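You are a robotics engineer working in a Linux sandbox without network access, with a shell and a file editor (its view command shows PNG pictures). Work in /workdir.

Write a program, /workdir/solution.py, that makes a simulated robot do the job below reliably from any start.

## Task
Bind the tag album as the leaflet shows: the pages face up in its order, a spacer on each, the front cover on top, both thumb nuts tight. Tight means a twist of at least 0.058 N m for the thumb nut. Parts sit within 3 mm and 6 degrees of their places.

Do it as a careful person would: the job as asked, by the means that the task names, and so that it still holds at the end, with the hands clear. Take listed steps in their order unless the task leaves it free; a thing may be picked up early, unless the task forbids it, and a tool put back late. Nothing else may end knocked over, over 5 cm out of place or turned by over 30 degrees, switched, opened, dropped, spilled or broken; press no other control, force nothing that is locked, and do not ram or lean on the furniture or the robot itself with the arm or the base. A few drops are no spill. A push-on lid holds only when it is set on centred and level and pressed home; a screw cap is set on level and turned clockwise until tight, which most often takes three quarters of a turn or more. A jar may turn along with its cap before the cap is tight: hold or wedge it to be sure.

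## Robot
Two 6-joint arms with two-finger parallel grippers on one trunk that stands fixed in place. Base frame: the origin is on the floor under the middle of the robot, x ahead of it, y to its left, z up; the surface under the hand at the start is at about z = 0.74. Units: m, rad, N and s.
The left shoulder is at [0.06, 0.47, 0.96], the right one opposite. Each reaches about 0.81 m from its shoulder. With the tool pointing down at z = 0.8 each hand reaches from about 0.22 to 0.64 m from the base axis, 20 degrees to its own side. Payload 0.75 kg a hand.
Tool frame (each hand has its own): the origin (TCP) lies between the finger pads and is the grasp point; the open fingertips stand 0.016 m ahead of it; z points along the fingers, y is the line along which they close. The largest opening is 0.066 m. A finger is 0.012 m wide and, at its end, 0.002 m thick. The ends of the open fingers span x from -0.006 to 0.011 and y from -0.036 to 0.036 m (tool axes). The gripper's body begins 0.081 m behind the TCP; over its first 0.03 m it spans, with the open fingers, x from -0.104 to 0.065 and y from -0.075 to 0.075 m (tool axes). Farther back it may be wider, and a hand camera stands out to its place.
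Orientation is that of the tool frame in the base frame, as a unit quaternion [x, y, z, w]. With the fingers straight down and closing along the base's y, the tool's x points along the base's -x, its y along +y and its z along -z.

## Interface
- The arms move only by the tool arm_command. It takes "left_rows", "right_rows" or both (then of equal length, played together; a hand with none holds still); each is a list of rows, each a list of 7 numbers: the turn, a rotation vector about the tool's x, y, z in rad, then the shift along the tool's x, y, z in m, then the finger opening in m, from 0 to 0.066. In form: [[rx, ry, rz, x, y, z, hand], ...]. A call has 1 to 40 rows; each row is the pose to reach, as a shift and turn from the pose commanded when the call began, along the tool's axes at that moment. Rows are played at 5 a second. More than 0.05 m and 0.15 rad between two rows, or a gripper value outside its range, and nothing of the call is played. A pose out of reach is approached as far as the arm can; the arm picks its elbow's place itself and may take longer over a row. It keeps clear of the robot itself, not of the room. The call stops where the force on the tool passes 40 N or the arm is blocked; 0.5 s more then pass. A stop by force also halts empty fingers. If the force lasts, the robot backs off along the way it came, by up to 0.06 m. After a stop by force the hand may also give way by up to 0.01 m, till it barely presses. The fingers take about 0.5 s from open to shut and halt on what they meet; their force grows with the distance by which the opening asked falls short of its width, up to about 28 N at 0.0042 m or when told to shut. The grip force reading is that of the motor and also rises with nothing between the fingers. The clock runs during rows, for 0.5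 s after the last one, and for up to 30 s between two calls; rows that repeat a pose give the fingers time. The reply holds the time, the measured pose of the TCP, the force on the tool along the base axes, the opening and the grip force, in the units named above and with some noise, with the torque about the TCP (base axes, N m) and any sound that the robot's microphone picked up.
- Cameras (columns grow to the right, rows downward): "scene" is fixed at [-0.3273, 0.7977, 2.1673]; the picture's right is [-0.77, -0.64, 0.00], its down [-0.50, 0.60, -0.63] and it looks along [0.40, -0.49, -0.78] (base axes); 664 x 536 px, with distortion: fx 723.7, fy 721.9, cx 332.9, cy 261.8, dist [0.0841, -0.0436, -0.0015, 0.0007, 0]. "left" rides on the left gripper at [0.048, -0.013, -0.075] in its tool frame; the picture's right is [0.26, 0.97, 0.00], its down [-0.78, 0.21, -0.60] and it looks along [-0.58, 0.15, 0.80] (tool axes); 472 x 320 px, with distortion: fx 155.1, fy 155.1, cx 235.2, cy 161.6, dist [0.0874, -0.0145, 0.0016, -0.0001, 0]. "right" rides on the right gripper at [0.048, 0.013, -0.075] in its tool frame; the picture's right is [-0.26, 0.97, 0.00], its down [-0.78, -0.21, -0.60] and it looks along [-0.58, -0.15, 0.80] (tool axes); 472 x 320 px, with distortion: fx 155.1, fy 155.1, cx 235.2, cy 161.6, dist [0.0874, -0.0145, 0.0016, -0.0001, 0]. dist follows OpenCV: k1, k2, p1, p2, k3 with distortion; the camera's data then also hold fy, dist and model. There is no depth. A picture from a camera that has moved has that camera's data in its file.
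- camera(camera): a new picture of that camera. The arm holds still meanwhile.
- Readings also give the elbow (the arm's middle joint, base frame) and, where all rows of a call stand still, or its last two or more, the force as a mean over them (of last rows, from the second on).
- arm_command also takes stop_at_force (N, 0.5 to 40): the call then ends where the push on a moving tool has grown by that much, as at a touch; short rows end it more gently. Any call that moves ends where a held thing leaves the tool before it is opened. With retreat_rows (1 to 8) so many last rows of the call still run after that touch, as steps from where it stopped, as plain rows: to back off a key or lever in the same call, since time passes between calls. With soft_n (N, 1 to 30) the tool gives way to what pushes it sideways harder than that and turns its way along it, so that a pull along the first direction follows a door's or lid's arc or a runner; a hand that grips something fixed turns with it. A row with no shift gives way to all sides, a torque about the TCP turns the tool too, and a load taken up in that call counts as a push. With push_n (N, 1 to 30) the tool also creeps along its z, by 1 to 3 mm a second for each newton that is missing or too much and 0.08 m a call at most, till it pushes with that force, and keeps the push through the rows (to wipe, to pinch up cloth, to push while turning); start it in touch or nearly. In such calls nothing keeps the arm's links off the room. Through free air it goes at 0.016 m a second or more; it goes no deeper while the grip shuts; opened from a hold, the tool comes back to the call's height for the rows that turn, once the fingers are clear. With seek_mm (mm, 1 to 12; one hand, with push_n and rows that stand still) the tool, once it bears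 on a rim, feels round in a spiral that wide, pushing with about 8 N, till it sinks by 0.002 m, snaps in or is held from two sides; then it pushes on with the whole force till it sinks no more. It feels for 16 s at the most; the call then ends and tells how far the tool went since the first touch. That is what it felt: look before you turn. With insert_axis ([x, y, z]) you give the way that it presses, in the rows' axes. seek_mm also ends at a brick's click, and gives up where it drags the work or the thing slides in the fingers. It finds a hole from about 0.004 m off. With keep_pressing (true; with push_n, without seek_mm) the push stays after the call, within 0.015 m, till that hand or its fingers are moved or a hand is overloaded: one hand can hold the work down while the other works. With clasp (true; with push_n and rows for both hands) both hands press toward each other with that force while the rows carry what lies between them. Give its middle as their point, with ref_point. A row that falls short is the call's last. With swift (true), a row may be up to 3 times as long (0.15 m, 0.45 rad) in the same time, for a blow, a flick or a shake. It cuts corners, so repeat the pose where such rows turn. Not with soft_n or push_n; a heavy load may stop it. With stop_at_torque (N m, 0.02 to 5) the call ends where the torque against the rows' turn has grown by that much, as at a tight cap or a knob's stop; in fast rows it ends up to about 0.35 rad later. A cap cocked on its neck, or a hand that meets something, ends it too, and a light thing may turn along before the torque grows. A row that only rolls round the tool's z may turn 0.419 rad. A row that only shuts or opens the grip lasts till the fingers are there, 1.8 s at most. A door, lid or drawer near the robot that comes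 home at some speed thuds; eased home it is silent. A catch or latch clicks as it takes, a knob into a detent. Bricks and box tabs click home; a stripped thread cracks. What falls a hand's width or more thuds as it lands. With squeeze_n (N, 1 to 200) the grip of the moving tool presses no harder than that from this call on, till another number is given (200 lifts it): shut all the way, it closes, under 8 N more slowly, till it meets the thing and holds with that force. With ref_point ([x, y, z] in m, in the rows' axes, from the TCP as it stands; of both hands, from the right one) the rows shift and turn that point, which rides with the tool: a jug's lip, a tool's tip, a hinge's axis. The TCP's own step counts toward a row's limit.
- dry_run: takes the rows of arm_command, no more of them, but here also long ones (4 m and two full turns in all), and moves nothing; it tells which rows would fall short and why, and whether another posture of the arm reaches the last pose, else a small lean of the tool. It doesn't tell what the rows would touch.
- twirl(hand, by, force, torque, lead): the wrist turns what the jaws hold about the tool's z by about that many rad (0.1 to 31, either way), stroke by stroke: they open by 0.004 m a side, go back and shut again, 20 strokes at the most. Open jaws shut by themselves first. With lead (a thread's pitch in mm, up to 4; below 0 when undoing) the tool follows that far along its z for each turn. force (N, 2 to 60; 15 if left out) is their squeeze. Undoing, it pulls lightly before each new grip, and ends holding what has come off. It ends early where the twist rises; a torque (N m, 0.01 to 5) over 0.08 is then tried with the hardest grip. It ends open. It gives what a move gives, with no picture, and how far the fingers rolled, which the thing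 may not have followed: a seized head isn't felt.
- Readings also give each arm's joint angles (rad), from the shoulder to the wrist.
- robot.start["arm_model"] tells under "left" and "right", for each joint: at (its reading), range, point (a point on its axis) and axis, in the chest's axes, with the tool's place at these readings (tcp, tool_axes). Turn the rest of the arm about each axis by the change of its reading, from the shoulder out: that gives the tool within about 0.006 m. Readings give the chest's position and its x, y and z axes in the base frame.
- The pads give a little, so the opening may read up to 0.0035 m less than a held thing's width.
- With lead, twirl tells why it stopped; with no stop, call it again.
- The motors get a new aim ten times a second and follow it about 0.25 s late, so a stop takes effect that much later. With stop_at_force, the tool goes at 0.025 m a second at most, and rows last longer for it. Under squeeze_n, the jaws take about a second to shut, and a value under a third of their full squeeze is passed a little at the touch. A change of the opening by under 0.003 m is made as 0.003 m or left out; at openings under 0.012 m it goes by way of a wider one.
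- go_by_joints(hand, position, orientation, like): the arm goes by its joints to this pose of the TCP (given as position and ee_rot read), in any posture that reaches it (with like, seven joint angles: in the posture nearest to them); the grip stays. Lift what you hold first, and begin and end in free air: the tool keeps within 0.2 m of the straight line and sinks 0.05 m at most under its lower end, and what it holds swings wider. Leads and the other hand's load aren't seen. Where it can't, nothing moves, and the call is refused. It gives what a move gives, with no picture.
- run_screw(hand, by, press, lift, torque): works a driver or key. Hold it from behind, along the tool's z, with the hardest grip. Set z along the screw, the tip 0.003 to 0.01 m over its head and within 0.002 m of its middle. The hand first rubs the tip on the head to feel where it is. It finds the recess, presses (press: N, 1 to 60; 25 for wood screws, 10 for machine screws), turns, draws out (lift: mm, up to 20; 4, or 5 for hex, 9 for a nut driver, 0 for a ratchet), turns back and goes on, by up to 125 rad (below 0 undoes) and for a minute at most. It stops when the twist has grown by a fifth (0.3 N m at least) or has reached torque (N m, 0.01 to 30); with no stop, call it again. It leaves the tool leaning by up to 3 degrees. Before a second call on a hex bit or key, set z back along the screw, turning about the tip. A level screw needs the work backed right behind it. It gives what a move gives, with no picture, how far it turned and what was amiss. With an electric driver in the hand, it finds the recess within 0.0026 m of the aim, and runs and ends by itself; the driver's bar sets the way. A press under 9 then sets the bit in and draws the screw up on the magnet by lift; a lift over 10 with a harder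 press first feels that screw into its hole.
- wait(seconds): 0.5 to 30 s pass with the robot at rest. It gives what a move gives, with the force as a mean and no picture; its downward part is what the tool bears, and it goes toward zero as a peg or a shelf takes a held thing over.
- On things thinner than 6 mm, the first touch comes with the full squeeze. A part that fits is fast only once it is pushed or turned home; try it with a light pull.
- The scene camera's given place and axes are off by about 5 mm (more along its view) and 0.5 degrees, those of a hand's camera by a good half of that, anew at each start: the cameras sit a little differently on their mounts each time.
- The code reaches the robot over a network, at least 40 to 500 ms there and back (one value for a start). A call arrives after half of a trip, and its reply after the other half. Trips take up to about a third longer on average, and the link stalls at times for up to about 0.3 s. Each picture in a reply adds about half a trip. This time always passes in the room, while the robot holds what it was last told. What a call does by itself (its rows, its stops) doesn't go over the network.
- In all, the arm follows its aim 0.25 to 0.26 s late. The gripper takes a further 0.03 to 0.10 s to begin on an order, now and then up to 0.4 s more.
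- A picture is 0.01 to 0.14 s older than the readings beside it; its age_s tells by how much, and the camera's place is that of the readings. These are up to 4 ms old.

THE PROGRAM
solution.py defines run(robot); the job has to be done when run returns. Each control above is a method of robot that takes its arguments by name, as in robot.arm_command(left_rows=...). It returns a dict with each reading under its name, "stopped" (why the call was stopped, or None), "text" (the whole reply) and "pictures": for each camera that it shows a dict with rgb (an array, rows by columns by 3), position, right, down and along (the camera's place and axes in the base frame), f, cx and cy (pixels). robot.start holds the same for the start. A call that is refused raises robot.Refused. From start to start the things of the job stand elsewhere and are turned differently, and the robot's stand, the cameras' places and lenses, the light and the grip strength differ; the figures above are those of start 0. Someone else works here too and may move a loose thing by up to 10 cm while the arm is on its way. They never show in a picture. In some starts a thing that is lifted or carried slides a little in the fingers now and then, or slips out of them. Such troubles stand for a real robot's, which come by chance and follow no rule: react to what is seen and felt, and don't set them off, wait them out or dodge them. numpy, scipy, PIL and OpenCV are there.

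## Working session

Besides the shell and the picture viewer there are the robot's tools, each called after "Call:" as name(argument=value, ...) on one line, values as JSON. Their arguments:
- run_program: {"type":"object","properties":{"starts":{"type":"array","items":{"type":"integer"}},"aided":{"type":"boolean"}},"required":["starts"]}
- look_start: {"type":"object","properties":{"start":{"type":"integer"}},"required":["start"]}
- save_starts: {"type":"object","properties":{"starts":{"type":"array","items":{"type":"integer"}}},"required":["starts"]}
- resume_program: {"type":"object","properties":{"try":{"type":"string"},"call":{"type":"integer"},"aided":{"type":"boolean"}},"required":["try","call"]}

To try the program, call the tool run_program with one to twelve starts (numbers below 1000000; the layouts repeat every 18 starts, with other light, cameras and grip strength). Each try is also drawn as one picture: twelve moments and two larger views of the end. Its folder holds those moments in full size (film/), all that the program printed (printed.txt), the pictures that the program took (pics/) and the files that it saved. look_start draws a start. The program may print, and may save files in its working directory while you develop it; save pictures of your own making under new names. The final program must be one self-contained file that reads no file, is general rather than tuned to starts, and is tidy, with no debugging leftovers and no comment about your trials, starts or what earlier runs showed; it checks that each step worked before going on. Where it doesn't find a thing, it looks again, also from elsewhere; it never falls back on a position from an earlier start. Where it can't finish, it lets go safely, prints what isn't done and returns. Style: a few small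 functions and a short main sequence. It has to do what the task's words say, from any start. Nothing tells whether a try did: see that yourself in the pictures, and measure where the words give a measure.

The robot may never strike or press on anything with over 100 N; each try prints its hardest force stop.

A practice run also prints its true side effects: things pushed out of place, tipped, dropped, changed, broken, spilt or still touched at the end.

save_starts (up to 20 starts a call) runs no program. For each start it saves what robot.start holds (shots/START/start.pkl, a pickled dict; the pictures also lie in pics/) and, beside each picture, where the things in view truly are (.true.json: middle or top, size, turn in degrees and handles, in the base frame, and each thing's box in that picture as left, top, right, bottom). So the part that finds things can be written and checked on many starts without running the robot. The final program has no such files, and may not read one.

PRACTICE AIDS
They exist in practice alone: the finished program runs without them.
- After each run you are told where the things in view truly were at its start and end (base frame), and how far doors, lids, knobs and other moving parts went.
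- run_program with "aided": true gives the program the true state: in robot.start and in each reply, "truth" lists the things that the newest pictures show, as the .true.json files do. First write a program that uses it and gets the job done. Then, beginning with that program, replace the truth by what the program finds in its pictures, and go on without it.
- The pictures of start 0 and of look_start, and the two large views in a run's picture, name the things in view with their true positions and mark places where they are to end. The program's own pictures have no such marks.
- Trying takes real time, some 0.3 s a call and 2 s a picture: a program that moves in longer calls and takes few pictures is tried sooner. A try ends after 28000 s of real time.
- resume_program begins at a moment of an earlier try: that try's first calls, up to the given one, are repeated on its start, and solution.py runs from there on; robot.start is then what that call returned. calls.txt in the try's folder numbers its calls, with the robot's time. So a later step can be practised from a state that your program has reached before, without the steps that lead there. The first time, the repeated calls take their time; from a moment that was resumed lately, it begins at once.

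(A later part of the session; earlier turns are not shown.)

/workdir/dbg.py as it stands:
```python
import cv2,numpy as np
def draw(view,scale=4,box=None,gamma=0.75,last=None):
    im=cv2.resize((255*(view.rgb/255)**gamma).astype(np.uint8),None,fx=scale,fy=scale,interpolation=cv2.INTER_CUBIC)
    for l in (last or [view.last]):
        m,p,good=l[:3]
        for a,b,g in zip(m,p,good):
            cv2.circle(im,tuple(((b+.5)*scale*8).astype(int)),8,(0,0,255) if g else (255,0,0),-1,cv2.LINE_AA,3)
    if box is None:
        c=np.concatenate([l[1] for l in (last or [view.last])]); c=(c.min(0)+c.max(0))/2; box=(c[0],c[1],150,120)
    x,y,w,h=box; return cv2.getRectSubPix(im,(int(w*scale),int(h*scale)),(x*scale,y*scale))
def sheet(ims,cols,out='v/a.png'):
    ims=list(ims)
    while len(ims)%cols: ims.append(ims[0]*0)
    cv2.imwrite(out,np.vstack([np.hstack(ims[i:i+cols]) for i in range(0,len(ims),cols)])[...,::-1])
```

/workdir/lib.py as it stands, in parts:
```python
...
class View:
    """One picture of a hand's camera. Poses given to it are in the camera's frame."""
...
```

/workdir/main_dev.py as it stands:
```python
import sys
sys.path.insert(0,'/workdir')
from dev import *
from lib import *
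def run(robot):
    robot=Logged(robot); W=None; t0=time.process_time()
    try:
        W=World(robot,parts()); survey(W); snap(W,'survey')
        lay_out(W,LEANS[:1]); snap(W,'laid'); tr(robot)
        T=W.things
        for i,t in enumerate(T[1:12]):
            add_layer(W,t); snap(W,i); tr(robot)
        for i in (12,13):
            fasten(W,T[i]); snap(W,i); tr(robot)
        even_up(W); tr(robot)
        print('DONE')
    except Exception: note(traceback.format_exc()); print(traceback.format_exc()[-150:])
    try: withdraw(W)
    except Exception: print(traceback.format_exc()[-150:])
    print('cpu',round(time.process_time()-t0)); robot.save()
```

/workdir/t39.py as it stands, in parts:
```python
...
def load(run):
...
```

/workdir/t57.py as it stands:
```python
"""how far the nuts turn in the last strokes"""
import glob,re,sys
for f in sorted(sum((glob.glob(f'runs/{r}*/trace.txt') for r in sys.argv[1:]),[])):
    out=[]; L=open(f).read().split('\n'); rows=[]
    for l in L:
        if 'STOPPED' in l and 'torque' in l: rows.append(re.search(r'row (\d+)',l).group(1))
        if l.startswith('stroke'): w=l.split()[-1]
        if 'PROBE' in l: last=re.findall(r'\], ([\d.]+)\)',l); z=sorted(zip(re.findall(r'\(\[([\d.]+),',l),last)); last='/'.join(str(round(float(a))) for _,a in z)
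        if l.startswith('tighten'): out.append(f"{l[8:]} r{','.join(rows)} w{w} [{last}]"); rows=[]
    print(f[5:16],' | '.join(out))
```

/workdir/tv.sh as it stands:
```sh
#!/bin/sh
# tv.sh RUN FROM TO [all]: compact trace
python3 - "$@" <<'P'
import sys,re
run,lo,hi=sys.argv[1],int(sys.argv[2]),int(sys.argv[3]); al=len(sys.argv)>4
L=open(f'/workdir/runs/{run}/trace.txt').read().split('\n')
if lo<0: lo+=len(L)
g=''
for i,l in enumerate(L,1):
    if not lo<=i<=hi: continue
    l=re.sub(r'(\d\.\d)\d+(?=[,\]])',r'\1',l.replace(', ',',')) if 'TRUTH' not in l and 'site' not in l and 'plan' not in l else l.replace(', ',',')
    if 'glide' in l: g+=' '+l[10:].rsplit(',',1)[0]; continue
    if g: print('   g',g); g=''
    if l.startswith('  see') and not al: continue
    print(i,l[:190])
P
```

View /workdir/runs/045_start117/film.png

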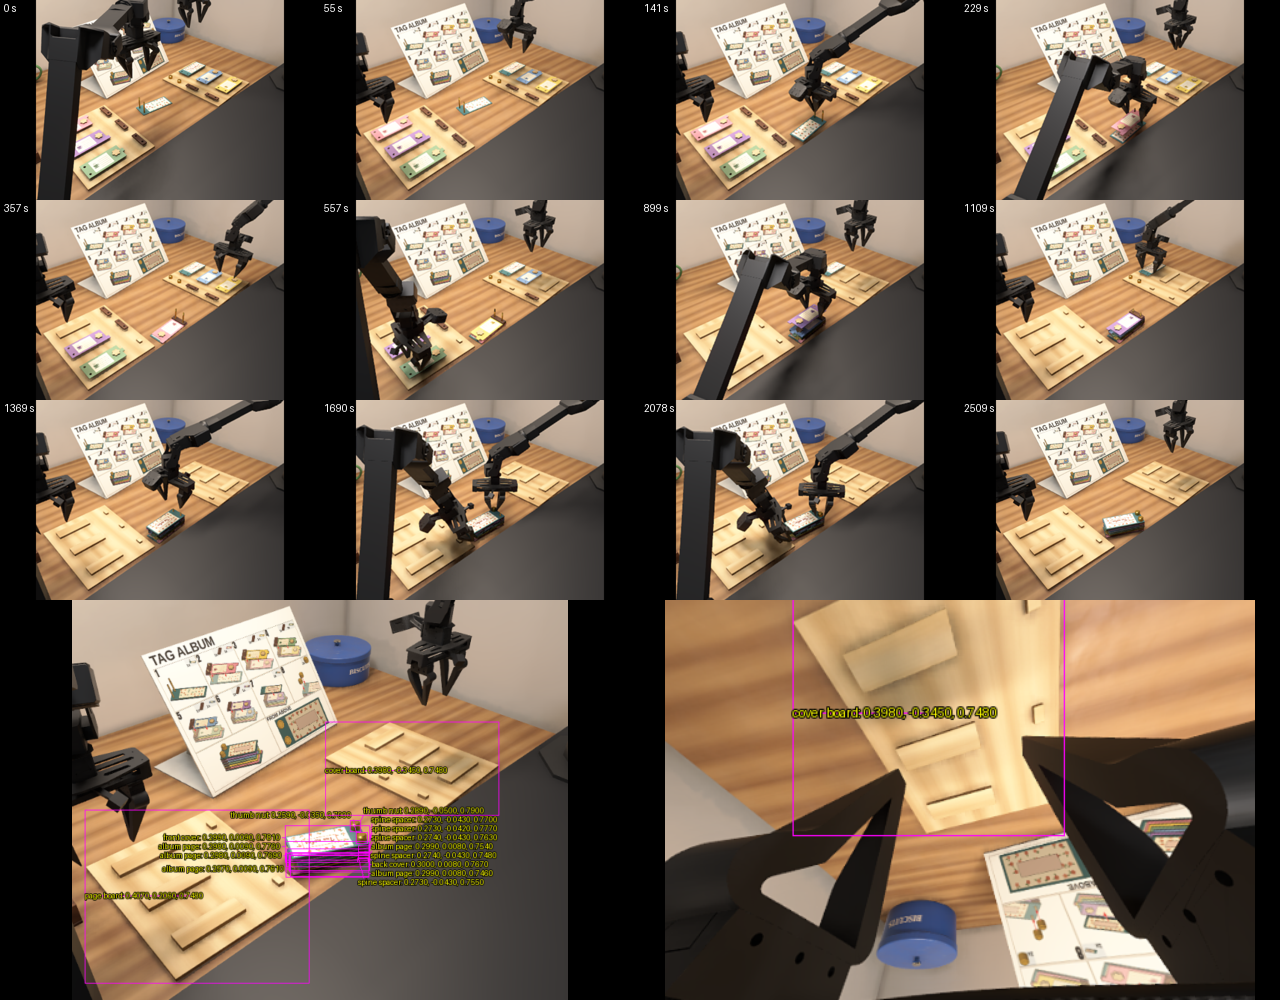

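```bash
cd /workdir; cp final.py final_045.py; head -5 runs/045_start117/calls.txt | cut -c1-200; grep -iE "stop|force" runs/045_start117/calls.txt | grep -v stop_at_torque | cut -c1-200 | head -20; cat runs/045_start117/printed.txt; ls runs/045_start117
```

```text
1 3.7 s arm_command
2 7.0 s arm_command
3 9.6 s arm_command
4 9.9 s camera
5 13.2 s arm_command
calls.txt
film
film.png
pics
printed.txt
solution.py
```

```bash
cd /workdir; cp main_dev.py solution.py
```

```text
(no output)
```

Call:
run_program(starts=[117,216,217,218,240,224,226,233,221,223,231,232], aided=true)

```text
start 117: the program ran to its end; ended at 1938 s after 950 calls; force stops 0; side effects: none; picture: runs/046_start117/film.png
truly, at the start (base frame, m): back cover middle [0.423, -0.061, 0.767], turned -99.0 degrees; album page middle [0.507, 0.239, 0.76], turned -91.0 degrees; spine spacer middle [0.304, 0.113, 0.758], turned -91.0 degrees; album page middle [0.3, -0.385, 0.76], turned -87.0 degrees; spine spacer middle [0.404, 0.111, 0.758], turned -91.0 degrees; album page middle [0.307, 0.243, 0.76], turned -91.0 degrees; spine spacer middle [0.504, 0.109, 0.758], turned -91.0 degrees; album page middle [0.4, -0.38, 0.76], turned -87.0 degrees; spine spacer middle [0.293, -0.256, 0.758], turned -87.0 degrees; album page middle [0.407, 0.241, 0.76], turned -91.0 degrees; spine spacer middle [0.393, -0.25, 0.758], turned -87.0 degrees; front cover middle [0.499, -0.375, 0.757], turned -87.0 degrees; thumb nut middle [0.468, -0.251, 0.755], turned 93.0 degrees; thumb nut middle [0.52, -0.249, 0.755], turned 93.0 degrees; page board middle [0.406, 0.206, 0.748], turned -91.0 degrees; cover board middle [0.398, -0.345, 0.748], turned -87.0 degrees
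truly, at the end (base frame, m): back cover middle [0.294, -0.001, 0.767], turned 82.0 degrees; album page middle [0.294, -0.001, 0.746], turned 82.0 degrees; spine spacer middle [0.285, -0.058, 0.748], turned -98.0 degrees; album page middle [0.294, -0.001, 0.754], turned 83.0 degrees; spine spacer middle [0.286, -0.058, 0.763], turned -98.0 degrees; album page middle [0.295, -0.001, 0.761], turned 82.0 degrees; spine spacer middle [0.285, -0.057, 0.778], turned -99.0 degrees; album page middle [0.293, -0.001, 0.769], turned 83.0 degrees; spine spacer middle [0.285, -0.057, 0.77], turned -97.0 degrees; album page middle [0.295, -0.001, 0.776], turned 81.0 degrees; spine spacer middle [0.287, -0.058, 0.755], turned -98.0 degrees; front cover middle [0.294, 0.0, 0.781], turned 82.0 degrees; thumb nut middle [0.269, -0.055, 0.79], turned 2.0 degrees; thumb nut middle [0.303, -0.059, 0.79], turned 116.0 degrees; cover board middle [0.398, -0.345, 0.748], turned -87.0 degrees; page board middle [0.408, 0.211, 0.748], turned -92.0 degrees
DONE
cpu 56

start 216: the program ran to its end; ended at 1693 s after 973 calls; force stops 0; side effects: none; picture: runs/046_start216/film.png
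truly, at the start (base frame, m): back cover middle [0.538, 0.015, 0.767], turned -88.0 degrees; album page middle [0.561, 0.307, 0.76], turned -87.0 degrees; spine spacer middle [0.369, 0.165, 0.758], turned -87.0 degrees; album page middle [0.375, -0.33, 0.76], turned -90.0 degrees; spine spacer middle [0.469, 0.171, 0.758], turned -87.0 degrees; album page middle [0.362, 0.295, 0.76], turned -87.0 degrees; spine spacer middle [0.569, 0.177, 0.758], turned -87.0 degrees; album page middle [0.475, -0.33, 0.76], turned -90.0 degrees; spine spacer middle [0.375, -0.2, 0.758], turned -90.0 degrees; album page middle [0.462, 0.301, 0.76], turned -87.0 degrees; spine spacer middle [0.475, -0.2, 0.758], turned -90.0 degrees; front cover middle [0.575, -0.33, 0.757], turned -90.0 degrees; thumb nut middle [0.55, -0.205, 0.755], turned 90.0 degrees; thumb nut middle [0.602, -0.205, 0.755], turned 90.0 degrees; cover board middle [0.475, -0.295, 0.748], turned -90.0 degrees; page board middle [0.464, 0.266, 0.748], turned -87.0 degrees
truly, at the end (base frame, m): back cover middle [0.36, 0.032, 0.767], turned 78.0 degrees; album page middle [0.359, 0.032, 0.746], turned 78.0 degrees; album page middle [0.358, 0.032, 0.754], turned 79.0 degrees; album page middle [0.358, 0.032, 0.761], turned 79.0 degrees; album page middle [0.358, 0.032, 0.769], turned 79.0 degrees; album page middle [0.357, 0.032, 0.776], turned 79.0 degrees; front cover middle [0.358, 0.032, 0.782], turned 79.0 degrees; thumb nut middle [0.364, -0.028, 0.79], turned 136.0 degrees; thumb nut middle [0.331, -0.021, 0.79], turned 137.0 degrees; cover board middle [0.475, -0.295, 0.748], turned -90.0 degrees; page board middle [0.464, 0.266, 0.748], turned -87.0 degrees; tea towel middle [0.676, 0.517, 0.761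], its own corners [[0.557, 0.588, 0.747], [0.557, 0.432, 0.759], [0.793, 0.446, 0.747], [0.793, 0.587, 0.747]], 32% lying open; linen tray middle [0.675, 0.515, 0.76], turned -90.0 degrees
DONE
cpu 66

start 217: the program ran to its end; ended at 1899 s after 1104 calls; force stops 0; side effects: none; picture: runs/046_start217/film.png
truly, at the start (base frame, m): back cover middle [0.42, 0.038, 0.767], turned -112.0 degrees; album page middle [0.514, 0.354, 0.76], turned -73.0 degrees; spine spacer middle [0.36, 0.172, 0.758], turned -73.0 degrees; album page middle [0.335, -0.282, 0.76], turned -88.0 degrees; spine spacer middle [0.456, 0.201, 0.758], turned -73.0 degrees; album page middle [0.322, 0.297, 0.76], turned -73.0 degrees; spine spacer middle [0.551, 0.23, 0.758], turned -73.0 degrees; album page middle [0.435, -0.279, 0.76], turned -88.0 degrees; spine spacer middle [0.331, -0.152, 0.758], turned -88.0 degrees; album page middle [0.418, 0.326, 0.76], turned -73.0 degrees; spine spacer middle [0.431, -0.149, 0.758], turned -88.0 degrees; front cover middle [0.535, -0.276, 0.757], turned -88.0 degrees; thumb nut middle [0.499, -0.145, 0.755], turned -128.0 degrees; thumb nut middle [0.545, -0.132, 0.755], turned -131.0 degrees; cover board middle [0.434, -0.244, 0.748], turned -88.0 degrees; page board middle [0.428, 0.292, 0.748], turned -73.0 degrees
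truly, at the end (base frame, m): back cover middle [0.295, 0.042, 0.767], turned 75.0 degrees; album page middle [0.295, 0.041, 0.746], turned 75.0 degrees; album page middle [0.296, 0.042, 0.754], turned 75.0 degrees; album page middle [0.295, 0.042, 0.761], turned 75.0 degrees; album page middle [0.294, 0.042, 0.769], turned 76.0 degrees; album page middle [0.295, 0.042, 0.776], turned 75.0 degrees; front cover middle [0.295, 0.042, 0.781], turned 74.0 degrees; thumb nut middle [0.264, -0.009, 0.79], turned 140.0 degrees; thumb nut middle [0.297, -0.017, 0.79], turned 147.0 degrees; page board middle [0.428, 0.292, 0.748], turned -73.0 degrees; cover board middle [0.434, -0.244, 0.748], turned -88.0 degrees; tea towel middle [0.626, 0.567, 0.761], its own corners [[0.507, 0.638, 0.747], [0.507, 0.482, 0.759], [0.743, 0.496, 0.747], [0.743, 0.637, 0.747]], 32% lying open; linen tray middle [0.625, 0.565, 0.76], turned -90.0 degrees
DONE
cpu 68

start 218: the program ran to its end; ended at 1846 s after 993 calls; force stops 0; side effects: none; picture: runs/046_start218/film.png
truly, at the start (base frame, m): back cover middle [0.443, 0.029, 0.767], turned -83.0 degrees; album page middle [0.545, 0.314, 0.76], turned -103.0 degrees; spine spacer middle [0.32, 0.233, 0.758], turned -103.0 degrees; album page middle [0.325, -0.28, 0.76], turned -90.0 degrees; spine spacer middle [0.418, 0.21, 0.758], turned -103.0 degrees; album page middle [0.35, 0.36, 0.76], turned -103.0 degrees; spine spacer middle [0.515, 0.187, 0.758], turned -103.0 degrees; album page middle [0.425, -0.28, 0.76], turned -90.0 degrees; spine spacer middle [0.325, -0.15, 0.758], turned -90.0 degrees; album page middle [0.447, 0.337, 0.76], turned -103.0 degrees; spine spacer middle [0.425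, -0.15, 0.758], turned -90.0 degrees; front cover middle [0.525, -0.28, 0.757], turned -90.0 degrees; thumb nut middle [0.517, -0.141, 0.755], turned -164.0 degrees; thumb nut middle [0.552, -0.155, 0.755], turned 90.0 degrees; cover board middle [0.425, -0.245, 0.748], turned -90.0 degrees; page board middle [0.439, 0.303, 0.748], turned -103.0 degrees
truly, at the end (base frame, m): back cover middle [0.306, 0.028, 0.767], turned 73.0 degrees; album page middle [0.304, 0.029, 0.746], turned 74.0 degrees; album page middle [0.306, 0.028, 0.754], turned 73.0 degrees; front cover middle [0.305, 0.028, 0.781], turned 73.0 degrees; thumb nut middle [0.273, -0.021, 0.79], turned 176.0 degrees; thumb nut middle [0.305, -0.031, 0.79], turned -71.0 degrees; page board middle [0.439, 0.303, 0.748], turned -103.0 degrees; cover board middle [0.425, -0.245, 0.748], turned -90.0 degrees; tea towel middle [0.626, 0.567, 0.761], its own corners [[0.507, 0.638, 0.747], [0.507, 0.482, 0.759], [0.743, 0.496, 0.747], [0.743, 0.637, 0.747]], 32% lying open; linen tray middle [0.625, 0.565, 0.76], turned -90.0 degrees
DONE
cpu 61

start 240: the program ran to its end; ended at 991 s after 572 calls; force stops 0; side effects: none; picture: runs/046_start240/film.png
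truly, at the start (base frame, m): back cover middle [0.512, -0.055, 0.767], turned -58.0 degrees; album page middle [0.6, 0.259, 0.76], turned -86.0 degrees; spine spacer middle [0.409, 0.116, 0.758], turned -86.0 degrees; album page middle [0.375, -0.377, 0.76], turned -89.0 degrees; spine spacer middle [0.509, 0.123, 0.758], turned -86.0 degrees; album page middle [0.4, 0.245, 0.76], turned -86.0 degrees; spine spacer middle [0.608, 0.129, 0.758], turned -86.0 degrees; album page middle [0.475, -0.376, 0.76], turned -89.0 degrees; spine spacer middle [0.373, -0.247, 0.758], turned -89.0 degrees; album page middle [0.5, 0.252, 0.76], turned -86.0 degrees; spine spacer middle [0.473, -0.246, 0.758], turned -89.0 degrees; front cover middle [0.575, -0.375, 0.757], turned -89.0 degrees; thumb nut middle [0.548, -0.251, 0.755], turned 91.0 degrees; thumb nut middle [0.607, -0.27, 0.755], turned -147.0 degrees; cover board middle [0.474, -0.341, 0.748], turned -89.0 degrees; page board middle [0.502, 0.217, 0.748], turned -86.0 degrees
truly, at the end (base frame, m): back cover middle [0.365, 0.007, 0.767], turned 83.0 degrees; album page middle [0.364, 0.007, 0.746], turned 83.0 degrees; spine spacer middle [0.357, -0.049, 0.748], turned -97.0 degrees; album page middle [0.364, 0.007, 0.754], turned 83.0 degrees; spine spacer middle [0.358, -0.049, 0.762], turned -99.0 degrees; album page middle [0.365, 0.006, 0.761], turned 83.0 degrees; spine spacer middle [0.465, 0.041, 0.742], turned -176.0 degrees; album page middle [0.364, 0.007, 0.768], turned 82.0 degrees; album page middle [0.364, 0.007, 0.775], turned 82.0 degrees; spine spacer middle [0.357, -0.049, 0.755], turned 83.0 degrees; front cover middle [0.575, -0.375, 0.757], turned -89.0 degrees; thumb nut middle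 [0.548, -0.251, 0.755], turned 91.0 degrees; thumb nut middle [0.607, -0.27, 0.755], turned -147.0 degrees; cover board middle [0.474, -0.341, 0.748], turned -89.0 degrees; page board middle [0.502, 0.217, 0.748], turned -86.0 degrees; tea towel middle [0.676, 0.467, 0.761], its own corners [[0.557, 0.538, 0.747], [0.557, 0.382, 0.759], [0.793, 0.396, 0.747], [0.793, 0.537, 0.747]], 32% lying open
^
  File "/workdir/lib.py", line 965, in fetch
    raise Trouble(f"the {thing.name} cannot be picked up")
lib.Trouble: the spacer cannot be picked up

cpu 68

start 224: the program ran to its end; ended at 1826 s after 1024 calls; force stops 0; side effects: none; picture: runs/046_start224/film.png
truly, at the start (base frame, m): back cover middle [0.519, -0.009, 0.767], turned -76.0 degrees; album page middle [0.577, 0.288, 0.76], turned -88.0 degrees; spine spacer middle [0.382, 0.151, 0.758], turned -88.0 degrees; album page middle [0.375, -0.33, 0.76], turned -90.0 degrees; spine spacer middle [0.482, 0.154, 0.758], turned -88.0 degrees; album page middle [0.378, 0.281, 0.76], turned -88.0 degrees; spine spacer middle [0.582, 0.158, 0.758], turned -88.0 degrees; album page middle [0.475, -0.33, 0.76], turned -90.0 degrees; spine spacer middle [0.375, -0.2, 0.758], turned -90.0 degrees; album page middle [0.478, 0.284, 0.76], turned -88.0 degrees; spine spacer middle [0.475, -0.2, 0.758], turned -90.0 degrees; front cover middle [0.575, -0.33, 0.757], turned -90.0 degrees; thumb nut middle [0.55, -0.205, 0.755], turned 90.0 degrees; thumb nut middle [0.602, -0.205, 0.755], turned 90.0 degrees; page board middle [0.479, 0.249, 0.748], turned -88.0 degrees; cover board middle [0.475, -0.295, 0.748], turned -90.0 degrees
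truly, at the end (base frame, m): back cover middle [0.371, 0.034, 0.767], turned 73.0 degrees; front cover middle [0.371, 0.035, 0.782], turned 72.0 degrees; thumb nut middle [0.371, -0.026, 0.79], turned 105.0 degrees; thumb nut middle [0.338, -0.016, 0.79], turned 142.0 degrees; cover board middle [0.475, -0.295, 0.748], turned -90.0 degrees; page board middle [0.481, 0.255, 0.748], turned -89.0 degrees; tea towel middle [0.676, 0.517, 0.761], its own corners [[0.557, 0.588, 0.747], [0.557, 0.432, 0.759], [0.793, 0.446, 0.747], [0.793, 0.587, 0.747]], 32% lying open; linen tray middle [0.675, 0.515, 0.76], turned -90.0 degrees
DONE
cpu 67

start 226: the program ran to its end; ended at 2078 s after 1162 calls; force stops 0; side effects: none; picture: runs/046_start226/film.png
truly, at the start (base frame, m): back cover middle [0.507, 0.055, 0.767], turned -123.0 degrees; album page middle [0.592, 0.336, 0.76], turned -88.0 degrees; spine spacer middle [0.397, 0.199, 0.758], turned -88.0 degrees; album page middle [0.375, -0.28, 0.76], turned -90.0 degrees; spine spacer middle [0.496, 0.203, 0.758], turned -88.0 degrees; album page middle [0.392, 0.329, 0.76], turned -88.0 degrees; spine spacer middle [0.596, 0.206, 0.758], turned -88.0 degrees; album page middle [0.475, -0.28, 0.76], turned -90.0 degrees; spine spacer middle [0.375, -0.15, 0.758], turned -90.0 degrees; album page middle [0.492, 0.332, 0.76], turned -88.0 degrees; spine spacer middle [0.475, -0.15, 0.758], turned -90.0 degrees; front cover middle [0.575, -0.28, 0.757], turned -90.0 degrees; thumb nut middle [0.566, -0.143, 0.755], turned 25.0 degrees; thumb nut middle [0.618, -0.148, 0.755], turned -80.0 degrees; cover board middle [0.475, -0.245, 0.748], turned -90.0 degrees; page board middle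 [0.493, 0.297, 0.748], turned -88.0 degrees
truly, at the end (base frame, m): back cover middle [0.377, 0.042, 0.767], turned 63.0 degrees; album page middle [0.375, 0.042, 0.746], turned 63.0 degrees; album page middle [0.376, 0.042, 0.754], turned 63.0 degrees; album page middle [0.376, 0.041, 0.761], turned 63.0 degrees; album page middle [0.375, 0.042, 0.769], turned 63.0 degrees; album page middle [0.377, 0.041, 0.776], turned 62.0 degrees; front cover middle [0.376, 0.041, 0.781], turned 62.0 degrees; thumb nut middle [0.365, -0.017, 0.79], turned -67.0 degrees; page board middle [0.494, 0.297, 0.748], turned -88.0 degrees; cover board middle [0.475, -0.245, 0.748], turned -90.0 degrees; tea towel middle [0.676, 0.567, 0.761], its own corners [[0.557, 0.638, 0.747], [0.557, 0.482, 0.759], [0.793, 0.496, 0.747], [0.793, 0.637, 0.747]], 32% lying open; linen tray middle [0.675, 0.565, 0.76], turned -90.0 degrees
DONE
cpu 71

start 233: the program ran to its end; ended at 1783 s after 1038 calls; force stops 0; side effects: none; picture: runs/046_start233/film.png
truly, at the start (base frame, m): back cover middle [0.444, 0.0, 0.767], turned 96.0 degrees; album page middle [0.511, 0.362, 0.76], turned -77.0 degrees; spine spacer middle [0.347, 0.189, 0.758], turned -77.0 degrees; album page middle [0.34, -0.281, 0.76], turned -85.0 degrees; spine spacer middle [0.444, 0.212, 0.758], turned -77.0 degrees; album page middle [0.317, 0.316, 0.76], turned -77.0 degrees; spine spacer middle [0.541, 0.236, 0.758], turned -77.0 degrees; album page middle [0.439, -0.272, 0.76], turned -85.0 degrees; spine spacer middle [0.328, -0.152, 0.758], turned -85.0 degrees; album page middle [0.414, 0.339, 0.76], turned -77.0 degrees; spine spacer middle [0.428, -0.143, 0.758],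 turned -85.0 degrees; front cover middle [0.539, -0.263, 0.757], turned -85.0 degrees; thumb nut middle [0.503, -0.141, 0.755], turned 95.0 degrees; thumb nut middle [0.545, -0.156, 0.755], turned 1.0 degrees; cover board middle [0.436, -0.238, 0.748], turned -85.0 degrees; page board middle [0.422, 0.305, 0.748], turned -77.0 degrees
truly, at the end (base frame, m): back cover middle [0.326, 0.054, 0.767], turned 74.0 degrees; album page middle [0.325, 0.053, 0.746], turned 74.0 degrees; album page middle [0.324, 0.055, 0.754], turned 75.0 degrees; album page middle [0.326, 0.054, 0.761], turned 74.0 degrees; album page middle [0.325, 0.054, 0.769], turned 73.0 degrees; album page middle [0.326, 0.054, 0.776], turned 73.0 degrees; front cover middle [0.326, 0.054, 0.781], turned 73.0 degrees; thumb nut middle [0.293, 0.004, 0.79], turned 114.0 degrees; thumb nut middle [0.326, -0.005, 0.79], turned -49.0 degrees; page board middle [0.422, 0.305, 0.748], turned -77.0 degrees; cover board middle [0.436, -0.238, 0.748], turned -85.0 degrees; tea towel middle [0.626, 0.567, 0.761], its own corners [[0.507, 0.638, 0.747], [0.507, 0.482, 0.759], [0.743, 0.496, 0.747], [0.743, 0.637, 0.747]], 32% lying open; linen tray middle [0.625, 0.565, 0.76], turned -90.0 degrees
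DONE
cpu 62

start 221: the program ran to its end; ended at 1906 s after 1019 calls; force stops 0; side effects: none; picture: runs/046_start221/film.png
truly, at the start (base frame, m): back cover middle [0.51, -0.022, 0.767], turned 19.0 degrees; album page middle [0.61, 0.304, 0.76], turned -91.0 degrees; spine spacer middle [0.407, 0.178, 0.758], turned -91.0 degrees; album page middle [0.375, -0.33, 0.76], turned -90.0 degrees; spine spacer middle [0.507, 0.176, 0.758], turned -91.0 degrees; album page middle [0.41, 0.308, 0.76], turned -91.0 degrees; spine spacer middle [0.607, 0.174, 0.758], turned -91.0 degrees; album page middle [0.475, -0.33, 0.76], turned -90.0 degrees; spine spacer middle [0.375, -0.2, 0.758], turned -90.0 degrees; album page middle [0.51, 0.306, 0.76], turned -91.0 degrees; spine spacer middle [0.475, -0.2, 0.758], turned -90.0 degrees; front cover middle [0.575, -0.33, 0.757], turned -90.0 degrees; thumb nut middle [0.55, -0.205, 0.755], turned 90.0 degrees; thumb nut middle [0.602, -0.205, 0.755], turned 90.0 degrees; cover board middle [0.475, -0.295, 0.748], turned -90.0 degrees; page board middle [0.509, 0.271, 0.748], turned -91.0 degrees
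truly, at the end (base frame, m): back cover middle [0.369, 0.039, 0.767], turned 75.0 degrees; album page middle [0.369, 0.038, 0.746], turned 74.0 degrees; album page middle [0.369, 0.038, 0.754], turned 75.0 degrees; album page middle [0.369, 0.038, 0.761], turned 74.0 degrees; album page middle [0.369, 0.038, 0.769], turned 74.0 degrees; album page middle [0.369, 0.038, 0.776], turned 74.0 degrees; front cover middle [0.369, 0.039, 0.782], turned 74.0 degrees; thumb nut middle [0.338, -0.012, 0.79], turned 141.0 degrees; thumb nut middle [0.371, -0.021, 0.79], turned 89.0 degrees; cover board middle [0.475, -0.295, 0.748], turned -90.0 degrees; page board middle [0.509, 0.271, 0.748], turned -91.0 degrees; tea towel middle [0.676, 0.517, 0.761], its own corners [[0.557, 0.588, 0.747], [0.557, 0.432, 0.759], [0.793, 0.446, 0.747], [0.793, 0.587, 0.747]], 32% lying open; linen tray middle [0.675, 0.515, 0.76], turned -90.0 degrees
DONE
cpu 70

start 223: the program ran to its end; ended at 1818 s after 948 calls; force stops 0; side effects: none; picture: runs/046_start223/film.png
truly, at the start (base frame, m): back cover middle [0.452, 0.043, 0.767], turned -121.0 degrees; album page middle [0.531, 0.348, 0.76], turned -78.0 degrees; spine spacer middle [0.361, 0.18, 0.758], turned -78.0 degrees; album page middle [0.326, -0.269, 0.76], turned -93.0 degrees; spine spacer middle [0.459, 0.2, 0.758], turned -78.0 degrees; album page middle [0.335, 0.307, 0.76], turned -78.0 degrees; spine spacer middle [0.557, 0.22, 0.758], turned -78.0 degrees; album page middle [0.426, -0.274, 0.76], turned -93.0 degrees; spine spacer middle [0.332, -0.139, 0.758], turned -93.0 degrees; album page middle [0.433, 0.327, 0.76], turned -78.0 degrees; spine spacer middle [0.432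, -0.144, 0.758], turned -93.0 degrees; front cover middle [0.526, -0.278, 0.757], turned -93.0 degrees; thumb nut middle [0.521, -0.151, 0.755], turned 151.0 degrees; thumb nut middle [0.558, -0.155, 0.755], turned 87.0 degrees; page board middle [0.44, 0.293, 0.748], turned -78.0 degrees; cover board middle [0.427, -0.239, 0.748], turned -93.0 degrees
truly, at the end (base frame, m): back cover middle [0.316, 0.042, 0.767], turned 76.0 degrees; album page middle [0.316, 0.042, 0.746], turned 76.0 degrees; album page middle [0.315, 0.043, 0.754], turned 77.0 degrees; album page middle [0.315, 0.043, 0.761], turned 77.0 degrees; album page middle [0.315, 0.043, 0.769], turned 77.0 degrees; album page middle [0.316, 0.042, 0.776], turned 76.0 degrees; front cover middle [0.315, 0.042, 0.782], turned 77.0 degrees; thumb nut middle [0.286, -0.009, 0.79], turned -172.0 degrees; thumb nut middle [0.319, -0.017, 0.79], turned 81.0 degrees; page board middle [0.44, 0.293, 0.748], turned -78.0 degrees; cover board middle [0.427, -0.239, 0.748], turned -93.0 degrees; tea towel middle [0.626, 0.567, 0.761], its own corners [[0.507, 0.638, 0.747], [0.507, 0.482, 0.759], [0.743, 0.496, 0.747], [0.743, 0.637, 0.747]], 32% lying open; linen tray middle [0.625, 0.565, 0.76], turned -90.0 degrees; leaflet middle [0.728, 0.105, 0.873], turned -91.0 degrees
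DONE
cpu 60

start 231: the program ran to its end; ended at 1759 s after 1000 calls; force stops 0; side effects: none; picture: runs/046_start231/film.png
truly, at the start (base frame, m): back cover middle [0.533, -0.037, 0.767], turned 54.0 degrees; album page middle [0.598, 0.273, 0.76], turned -99.0 degrees; spine spacer middle [0.38, 0.175, 0.758], turned -99.0 degrees; album page middle [0.375, -0.33, 0.76], turned -90.0 degrees; spine spacer middle [0.479, 0.16, 0.758], turned -99.0 degrees; album page middle [0.4, 0.303, 0.76], turned -99.0 degrees; spine spacer middle [0.578, 0.144, 0.758], turned -99.0 degrees; album page middle [0.475, -0.33, 0.76], turned -90.0 degrees; spine spacer middle [0.375, -0.2, 0.758], turned -90.0 degrees; album page middle [0.499, 0.288, 0.76], turned -99.0 degrees; spine spacer middle [0.475, -0.2, 0.758], turned -90.0 degrees; front cover middle [0.575, -0.33, 0.757], turned -90.0 degrees; thumb nut middle [0.55, -0.205, 0.755], turned 90.0 degrees; thumb nut middle [0.602, -0.205, 0.755], turned 90.0 degrees; cover board middle [0.475, -0.295, 0.748], turned -90.0 degrees; page board middle [0.493, 0.254, 0.748], turned -99.0 degrees
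truly, at the end (base frame, m): back cover middle [0.367, 0.036, 0.767], turned 78.0 degrees; album page middle [0.367, 0.037, 0.746], turned 78.0 degrees; album page middle [0.365, 0.037, 0.754], turned 79.0 degrees; album page middle [0.366, 0.037, 0.761], turned 78.0 degrees; album page middle [0.366, 0.036, 0.769], turned 78.0 degrees; front cover middle [0.366, 0.036, 0.782], turned 78.0 degrees; thumb nut middle [0.372, -0.023, 0.79], turned 150.0 degrees; thumb nut middle [0.338, -0.016, 0.79], turned 136.0 degrees; cover board middle [0.475, -0.295, 0.748], turned -90.0 degrees; page board middle [0.493, 0.254, 0.748], turned -99.0 degrees; tea towel middle [0.676, 0.517, 0.761], its own corners [[0.557, 0.588, 0.747], [0.557, 0.432, 0.759], [0.793, 0.446, 0.747], [0.793, 0.587, 0.747]], 32% lying open; linen tray middle [0.675, 0.515, 0.76], turned -90.0 degrees
DONE
cpu 67

start 232: the program ran to its end; ended at 2284 s after 1071 calls; force stops 0; side effects: none; picture: runs/046_start232/film.png
truly, at the start (base frame, m): back cover middle [0.504, 0.061, 0.767], turned 65.0 degrees; album page middle [0.574, 0.337, 0.76], turned -87.0 degrees; spine spacer middle [0.381, 0.196, 0.758], turned -87.0 degrees; album page middle [0.388, -0.274, 0.76], turned -93.0 degrees; spine spacer middle [0.481, 0.202, 0.758], turned -87.0 degrees; album page middle [0.374, 0.326, 0.76], turned -87.0 degrees; spine spacer middle [0.581, 0.208, 0.758], turned -87.0 degrees; album page middle [0.488, -0.279, 0.76], turned -93.0 degrees; spine spacer middle [0.395, -0.144, 0.758], turned -93.0 degrees; album page middle [0.474, 0.332, 0.76], turned -87.0 degrees; spine spacer middle [0.495, -0.15, 0.758], turned -93.0 degrees; front cover middle [0.588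, -0.284, 0.757], turned -93.0 degrees; thumb nut middle [0.559, -0.147, 0.755], turned -122.0 degrees; thumb nut middle [0.602, -0.167, 0.755], turned -33.0 degrees; page board middle [0.476, 0.297, 0.748], turned -87.0 degrees; cover board middle [0.49, -0.244, 0.748], turned -93.0 degrees
truly, at the end (base frame, m): album page middle [0.363, 0.033, 0.746], turned 76.0 degrees; album page middle [0.363, 0.032, 0.754], turned 76.0 degrees; album page middle [0.363, 0.032, 0.761], turned 76.0 degrees; spine spacer middle [0.35, -0.022, 0.77], turned -105.0 degrees; album page middle [0.363, 0.033, 0.769], turned 76.0 degrees; spine spacer middle [0.349, -0.023, 0.763], turned 75.0 degrees; album page middle [0.364, 0.033, 0.776], turned 75.0 degrees; front cover middle [0.362, 0.033, 0.781], turned 77.0 degrees; thumb nut middle [0.366, -0.026, 0.79], turned -142.0 degrees; thumb nut middle [0.333, -0.018, 0.79], turned 127.0 degrees; page board middle [0.476, 0.297, 0.748], turned -87.0 degrees; cover board middle [0.49, -0.244, 0.748], turned -93.0 degrees; tea towel middle [0.676, 0.567, 0.761], its own corners [[0.557, 0.638, 0.747], [0.557, 0.482, 0.759], [0.793, 0.496, 0.747], [0.793, 0.637, 0.747]], 32% lying open; linen tray middle [0.675, 0.565, 0.76], turned -90.0 degrees
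DONE
cpu 65
```

```bash
cd /workdir; cat > ev2.sh <<'E'
#!/bin/sh
for d in runs/$1_*; do echo -n "${d#runs/}: "; grep -nE "NOT|find|set down [fpstygb][^a]|STOPPED" $d/trace.txt | grep -v torque | sed 's/stopped in row//; s/thumb //' | cut -c1-60 | tr '\n' '|' | cut -c1-${2:-600}; echo; done | grep -v '^$'
E
chmod +x ev2.sh; ./ev2.sh 046; python3 t57.py 046 | sed 's/ w[0-9.]*//g'| cut -c1-200; n=$(grep -n "SNAP 8" runs/046_start240/trace.txt | cut -d: -f1); ./tv.sh 046_start240 $((n+2)) $((n+45)) all | cut -c1-130
```

```text
046_start117: 
046_start216: 687:set down nut True|
046_start217: 298:STOPPED 306  11 (left hand): the held thing left the too|300:NOT THREADED green page|301:set down green page False|302:find yellow page True 0.63|303:find green page True 0.9|664:set down nut True|
046_start218: 
046_start221: 428:set down spacer True|432:find spacer True 0.53|634:set down nut True|
046_start223: 558:set down nut True|
046_start224: 685:set down nut True|
046_start226: 564:find nut True 0.77|585:set down nut True|713:set down nut True|
046_start231: 100:find spacer True 0.72|712:set down nut True|
046_start232: 658:set down nut True|782:set down nut True|
046_start233: 
046_start240: 502:set down spacer True|506:find spacer True 0.56|511:find spacer True 0.55|516:find spacer True 0.57|521:find spacer True 0.56|526:find spacer True 0.56|531:find spacer True 0.56|536:find spacer True 0.57|
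046_start11 -0.02 25 r14,7 [51] | 0.02 27 r15,7 [280/51] | -0.02 1 r7,7 [280/34]
046_start21 -0.02 25 r10,7 [68] | 0.02 25 r11,7 [60/68] | -0.02 1 r7,7 [59/58]
046_start21 -0.02 27 r6,7,7 [144] | 0.02 27 r6,7 [70/144] | -0.02 3 r7,7,7 [70/72] | 0.02 1 r8,7 [65/72]
046_start21 -0.02 25 r15,7 [269] | 0.02 26 r15,6,7 [113/269] | -0.02 2 r7,7 [113/217] | 0.02 1 r8,7 [103/216]
046_start22 -0.02 25 r16,7 [30] | 0.02 25 r12,7 [67/29] | -0.02 1 r9,7 [66/14]
046_start22 -0.02 26 r7,7 [24] | 0.02 25 r11,7 [111/24] | -0.02 1 r10,7 [112/5]
046_start22 -0.02 25 r9,7 [82] | 0.02 25 r10,7 [76/82] | -0.02 2 r10,7,7 [76/32] | 0.02 1 r8,7 [69/32]
046_start22 -0.02 25 r11,7 [339] | 0.02 27 r6,7 [127/339] | -0.02 2 r7,7 [127/306] | 0.02 2 r6,7 [87/306] | -0.02 3 r8,6,10,7 [87/230] | 0.02 1 r8,7 [87/230]
046_start23 -0.02 25 r10,7 [76] | 0.02 25 r13,7 [58/76] | -0.02 1 r7,7 [58/72]
046_start23 -0.02 25 r16,7 [177] | 0.02 29 r7,11,12,7 [52/179] | -0.02 1 r10,7 [51/142]
046_start23 -0.02 None r [291] | -0.02 8 r13,7 [324] | 0.02 25 r13,7 [58/324] | -0.02 3 r6,7 [58/238] | 0.02 1 r7,7 [40/237]
046_start24 
476 plan spacer left 0.02 [-0.35,-0.35,-1.54] [0.47,0.05,0.74,0.0,0.0,0.09]
477   see spacer [1.0,0.7] 0.87 [-0.6,1.0,-0.0,1.5,0.9,-1.6]
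478   see spacer [1.0,0.7] 0.85 [-0.3,0.1,-0.3,0.9,0.1,-0.2]
479   see spacer [1.0,0.6] 0.83 [0.2,0.2,0.1,-0.2,0.4,-0.6]
   g  0.6,2.5,11.3 -1.2,1.6,5.1 -1.3,0.4,1.7 2.2,-1.2,2.7 0.1,0.9,1.8 -1.6,1.0,-2.0
486   see spacer [1.0,0.6] 0.78 [-0.1,0.0,-0.1,-1.0,0.2,0.1]
487 take spacer left [2.1,1.4,1.1,-2.8,4.5,3.6]
488 width 16.8
489 in hand spacer 0.73 [0.6,0.0,0.2,1.5,1.5,-0.8]
490 in hand spacer 0.8 [0.7,0.1,0.2,-0.5,4.2,-3.6]
   g  2.6,-2.7,17.0 2.8,-2.5,15.5 0.3,-0.9,12.0 1.6,-0.7,11.6 -1.3,0.9,7.3 -0.3,0.1,4.9 -0.2,-0.3,4.2 0.2,-0.7,4.2 1.3,-1.4,4.1 1.
502 set down spacer True
503 plan spacer left 0.06 [-0.24,0.0,3.13] False
504   see spacer [1.0,0.4] 0.89 [1.8,-2.4,0.9,-0.0,-0.6,9.0]
505   see spacer [1.0,0.2] None None
506 find spacer True 0.56
507 plan spacer left 0.06 [-0.24,0.0,3.13] False
508   see spacer [1.0,0.4] 0.94 [1.1,-0.1,-1.8,12.3,-30.3,3.3]
509   see spacer [1.0,0.3] 0.76 [-0.4,-0.1,-0.9,-13.7,-11.3,0.1]
510   see spacer [1.0,0.2] None None
511 find spacer True 0.55
512 plan spacer left 0.06 [-0.24,0.0,3.13] False
513   see spacer [1.0,0.4] 0.96 [1.1,0.1,-1.8,3.9,-24.5,-0.8]
514   see spacer [1.0,0.2] 0.82 [-0.1,0.2,-1.0,-13.8,-11.8,-2.8]
515   see spacer [1.0,0.2] None None
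516 find spacer True 0.57
517 plan spacer left 0.06 [-0.24,0.0,3.13] False
518   see spacer [1.0,0.4] 0.87 [1.1,-0.3,-2.2,13.5,-29.2,1.5]
519   see spacer [1.0,0.3] 0.78 [-0.4,0.0,-0.3,-9.3,-6.1,-5.4]
```

```bash
cd /workdir; python3 - <<'E' 2>&1 | tail
import pickle,numpy as np,cv2
from lib import *
from dbg import sheet
F=pickle.load(open('runs/046_start240/fits.pkl','rb')); ims=[]
for tag,rgb,last,n in F:
    if n in (504,505,510):
        v=View(dict(rgb=rgb)); a=np.asarray(rgb)[60:220,130:340]; m=(v.maps['brown'][60:220,130:340]*255).astype(np.uint8)
        ims+=[cv2.resize(a,None,fx=2,fy=2),cv2.resize(np.dstack([m]*3),None,fx=2,fy=2)]
sheet(ims[::2]+ims[1::2],3)
E
n=$(grep -n "tighten -0.02 None" runs/046_start232/trace.txt | cut -d: -f1); ./tv.sh 046_start232 $((n-9)) $((n+1)) | cut -c1-150
```

```text
(no output)
```

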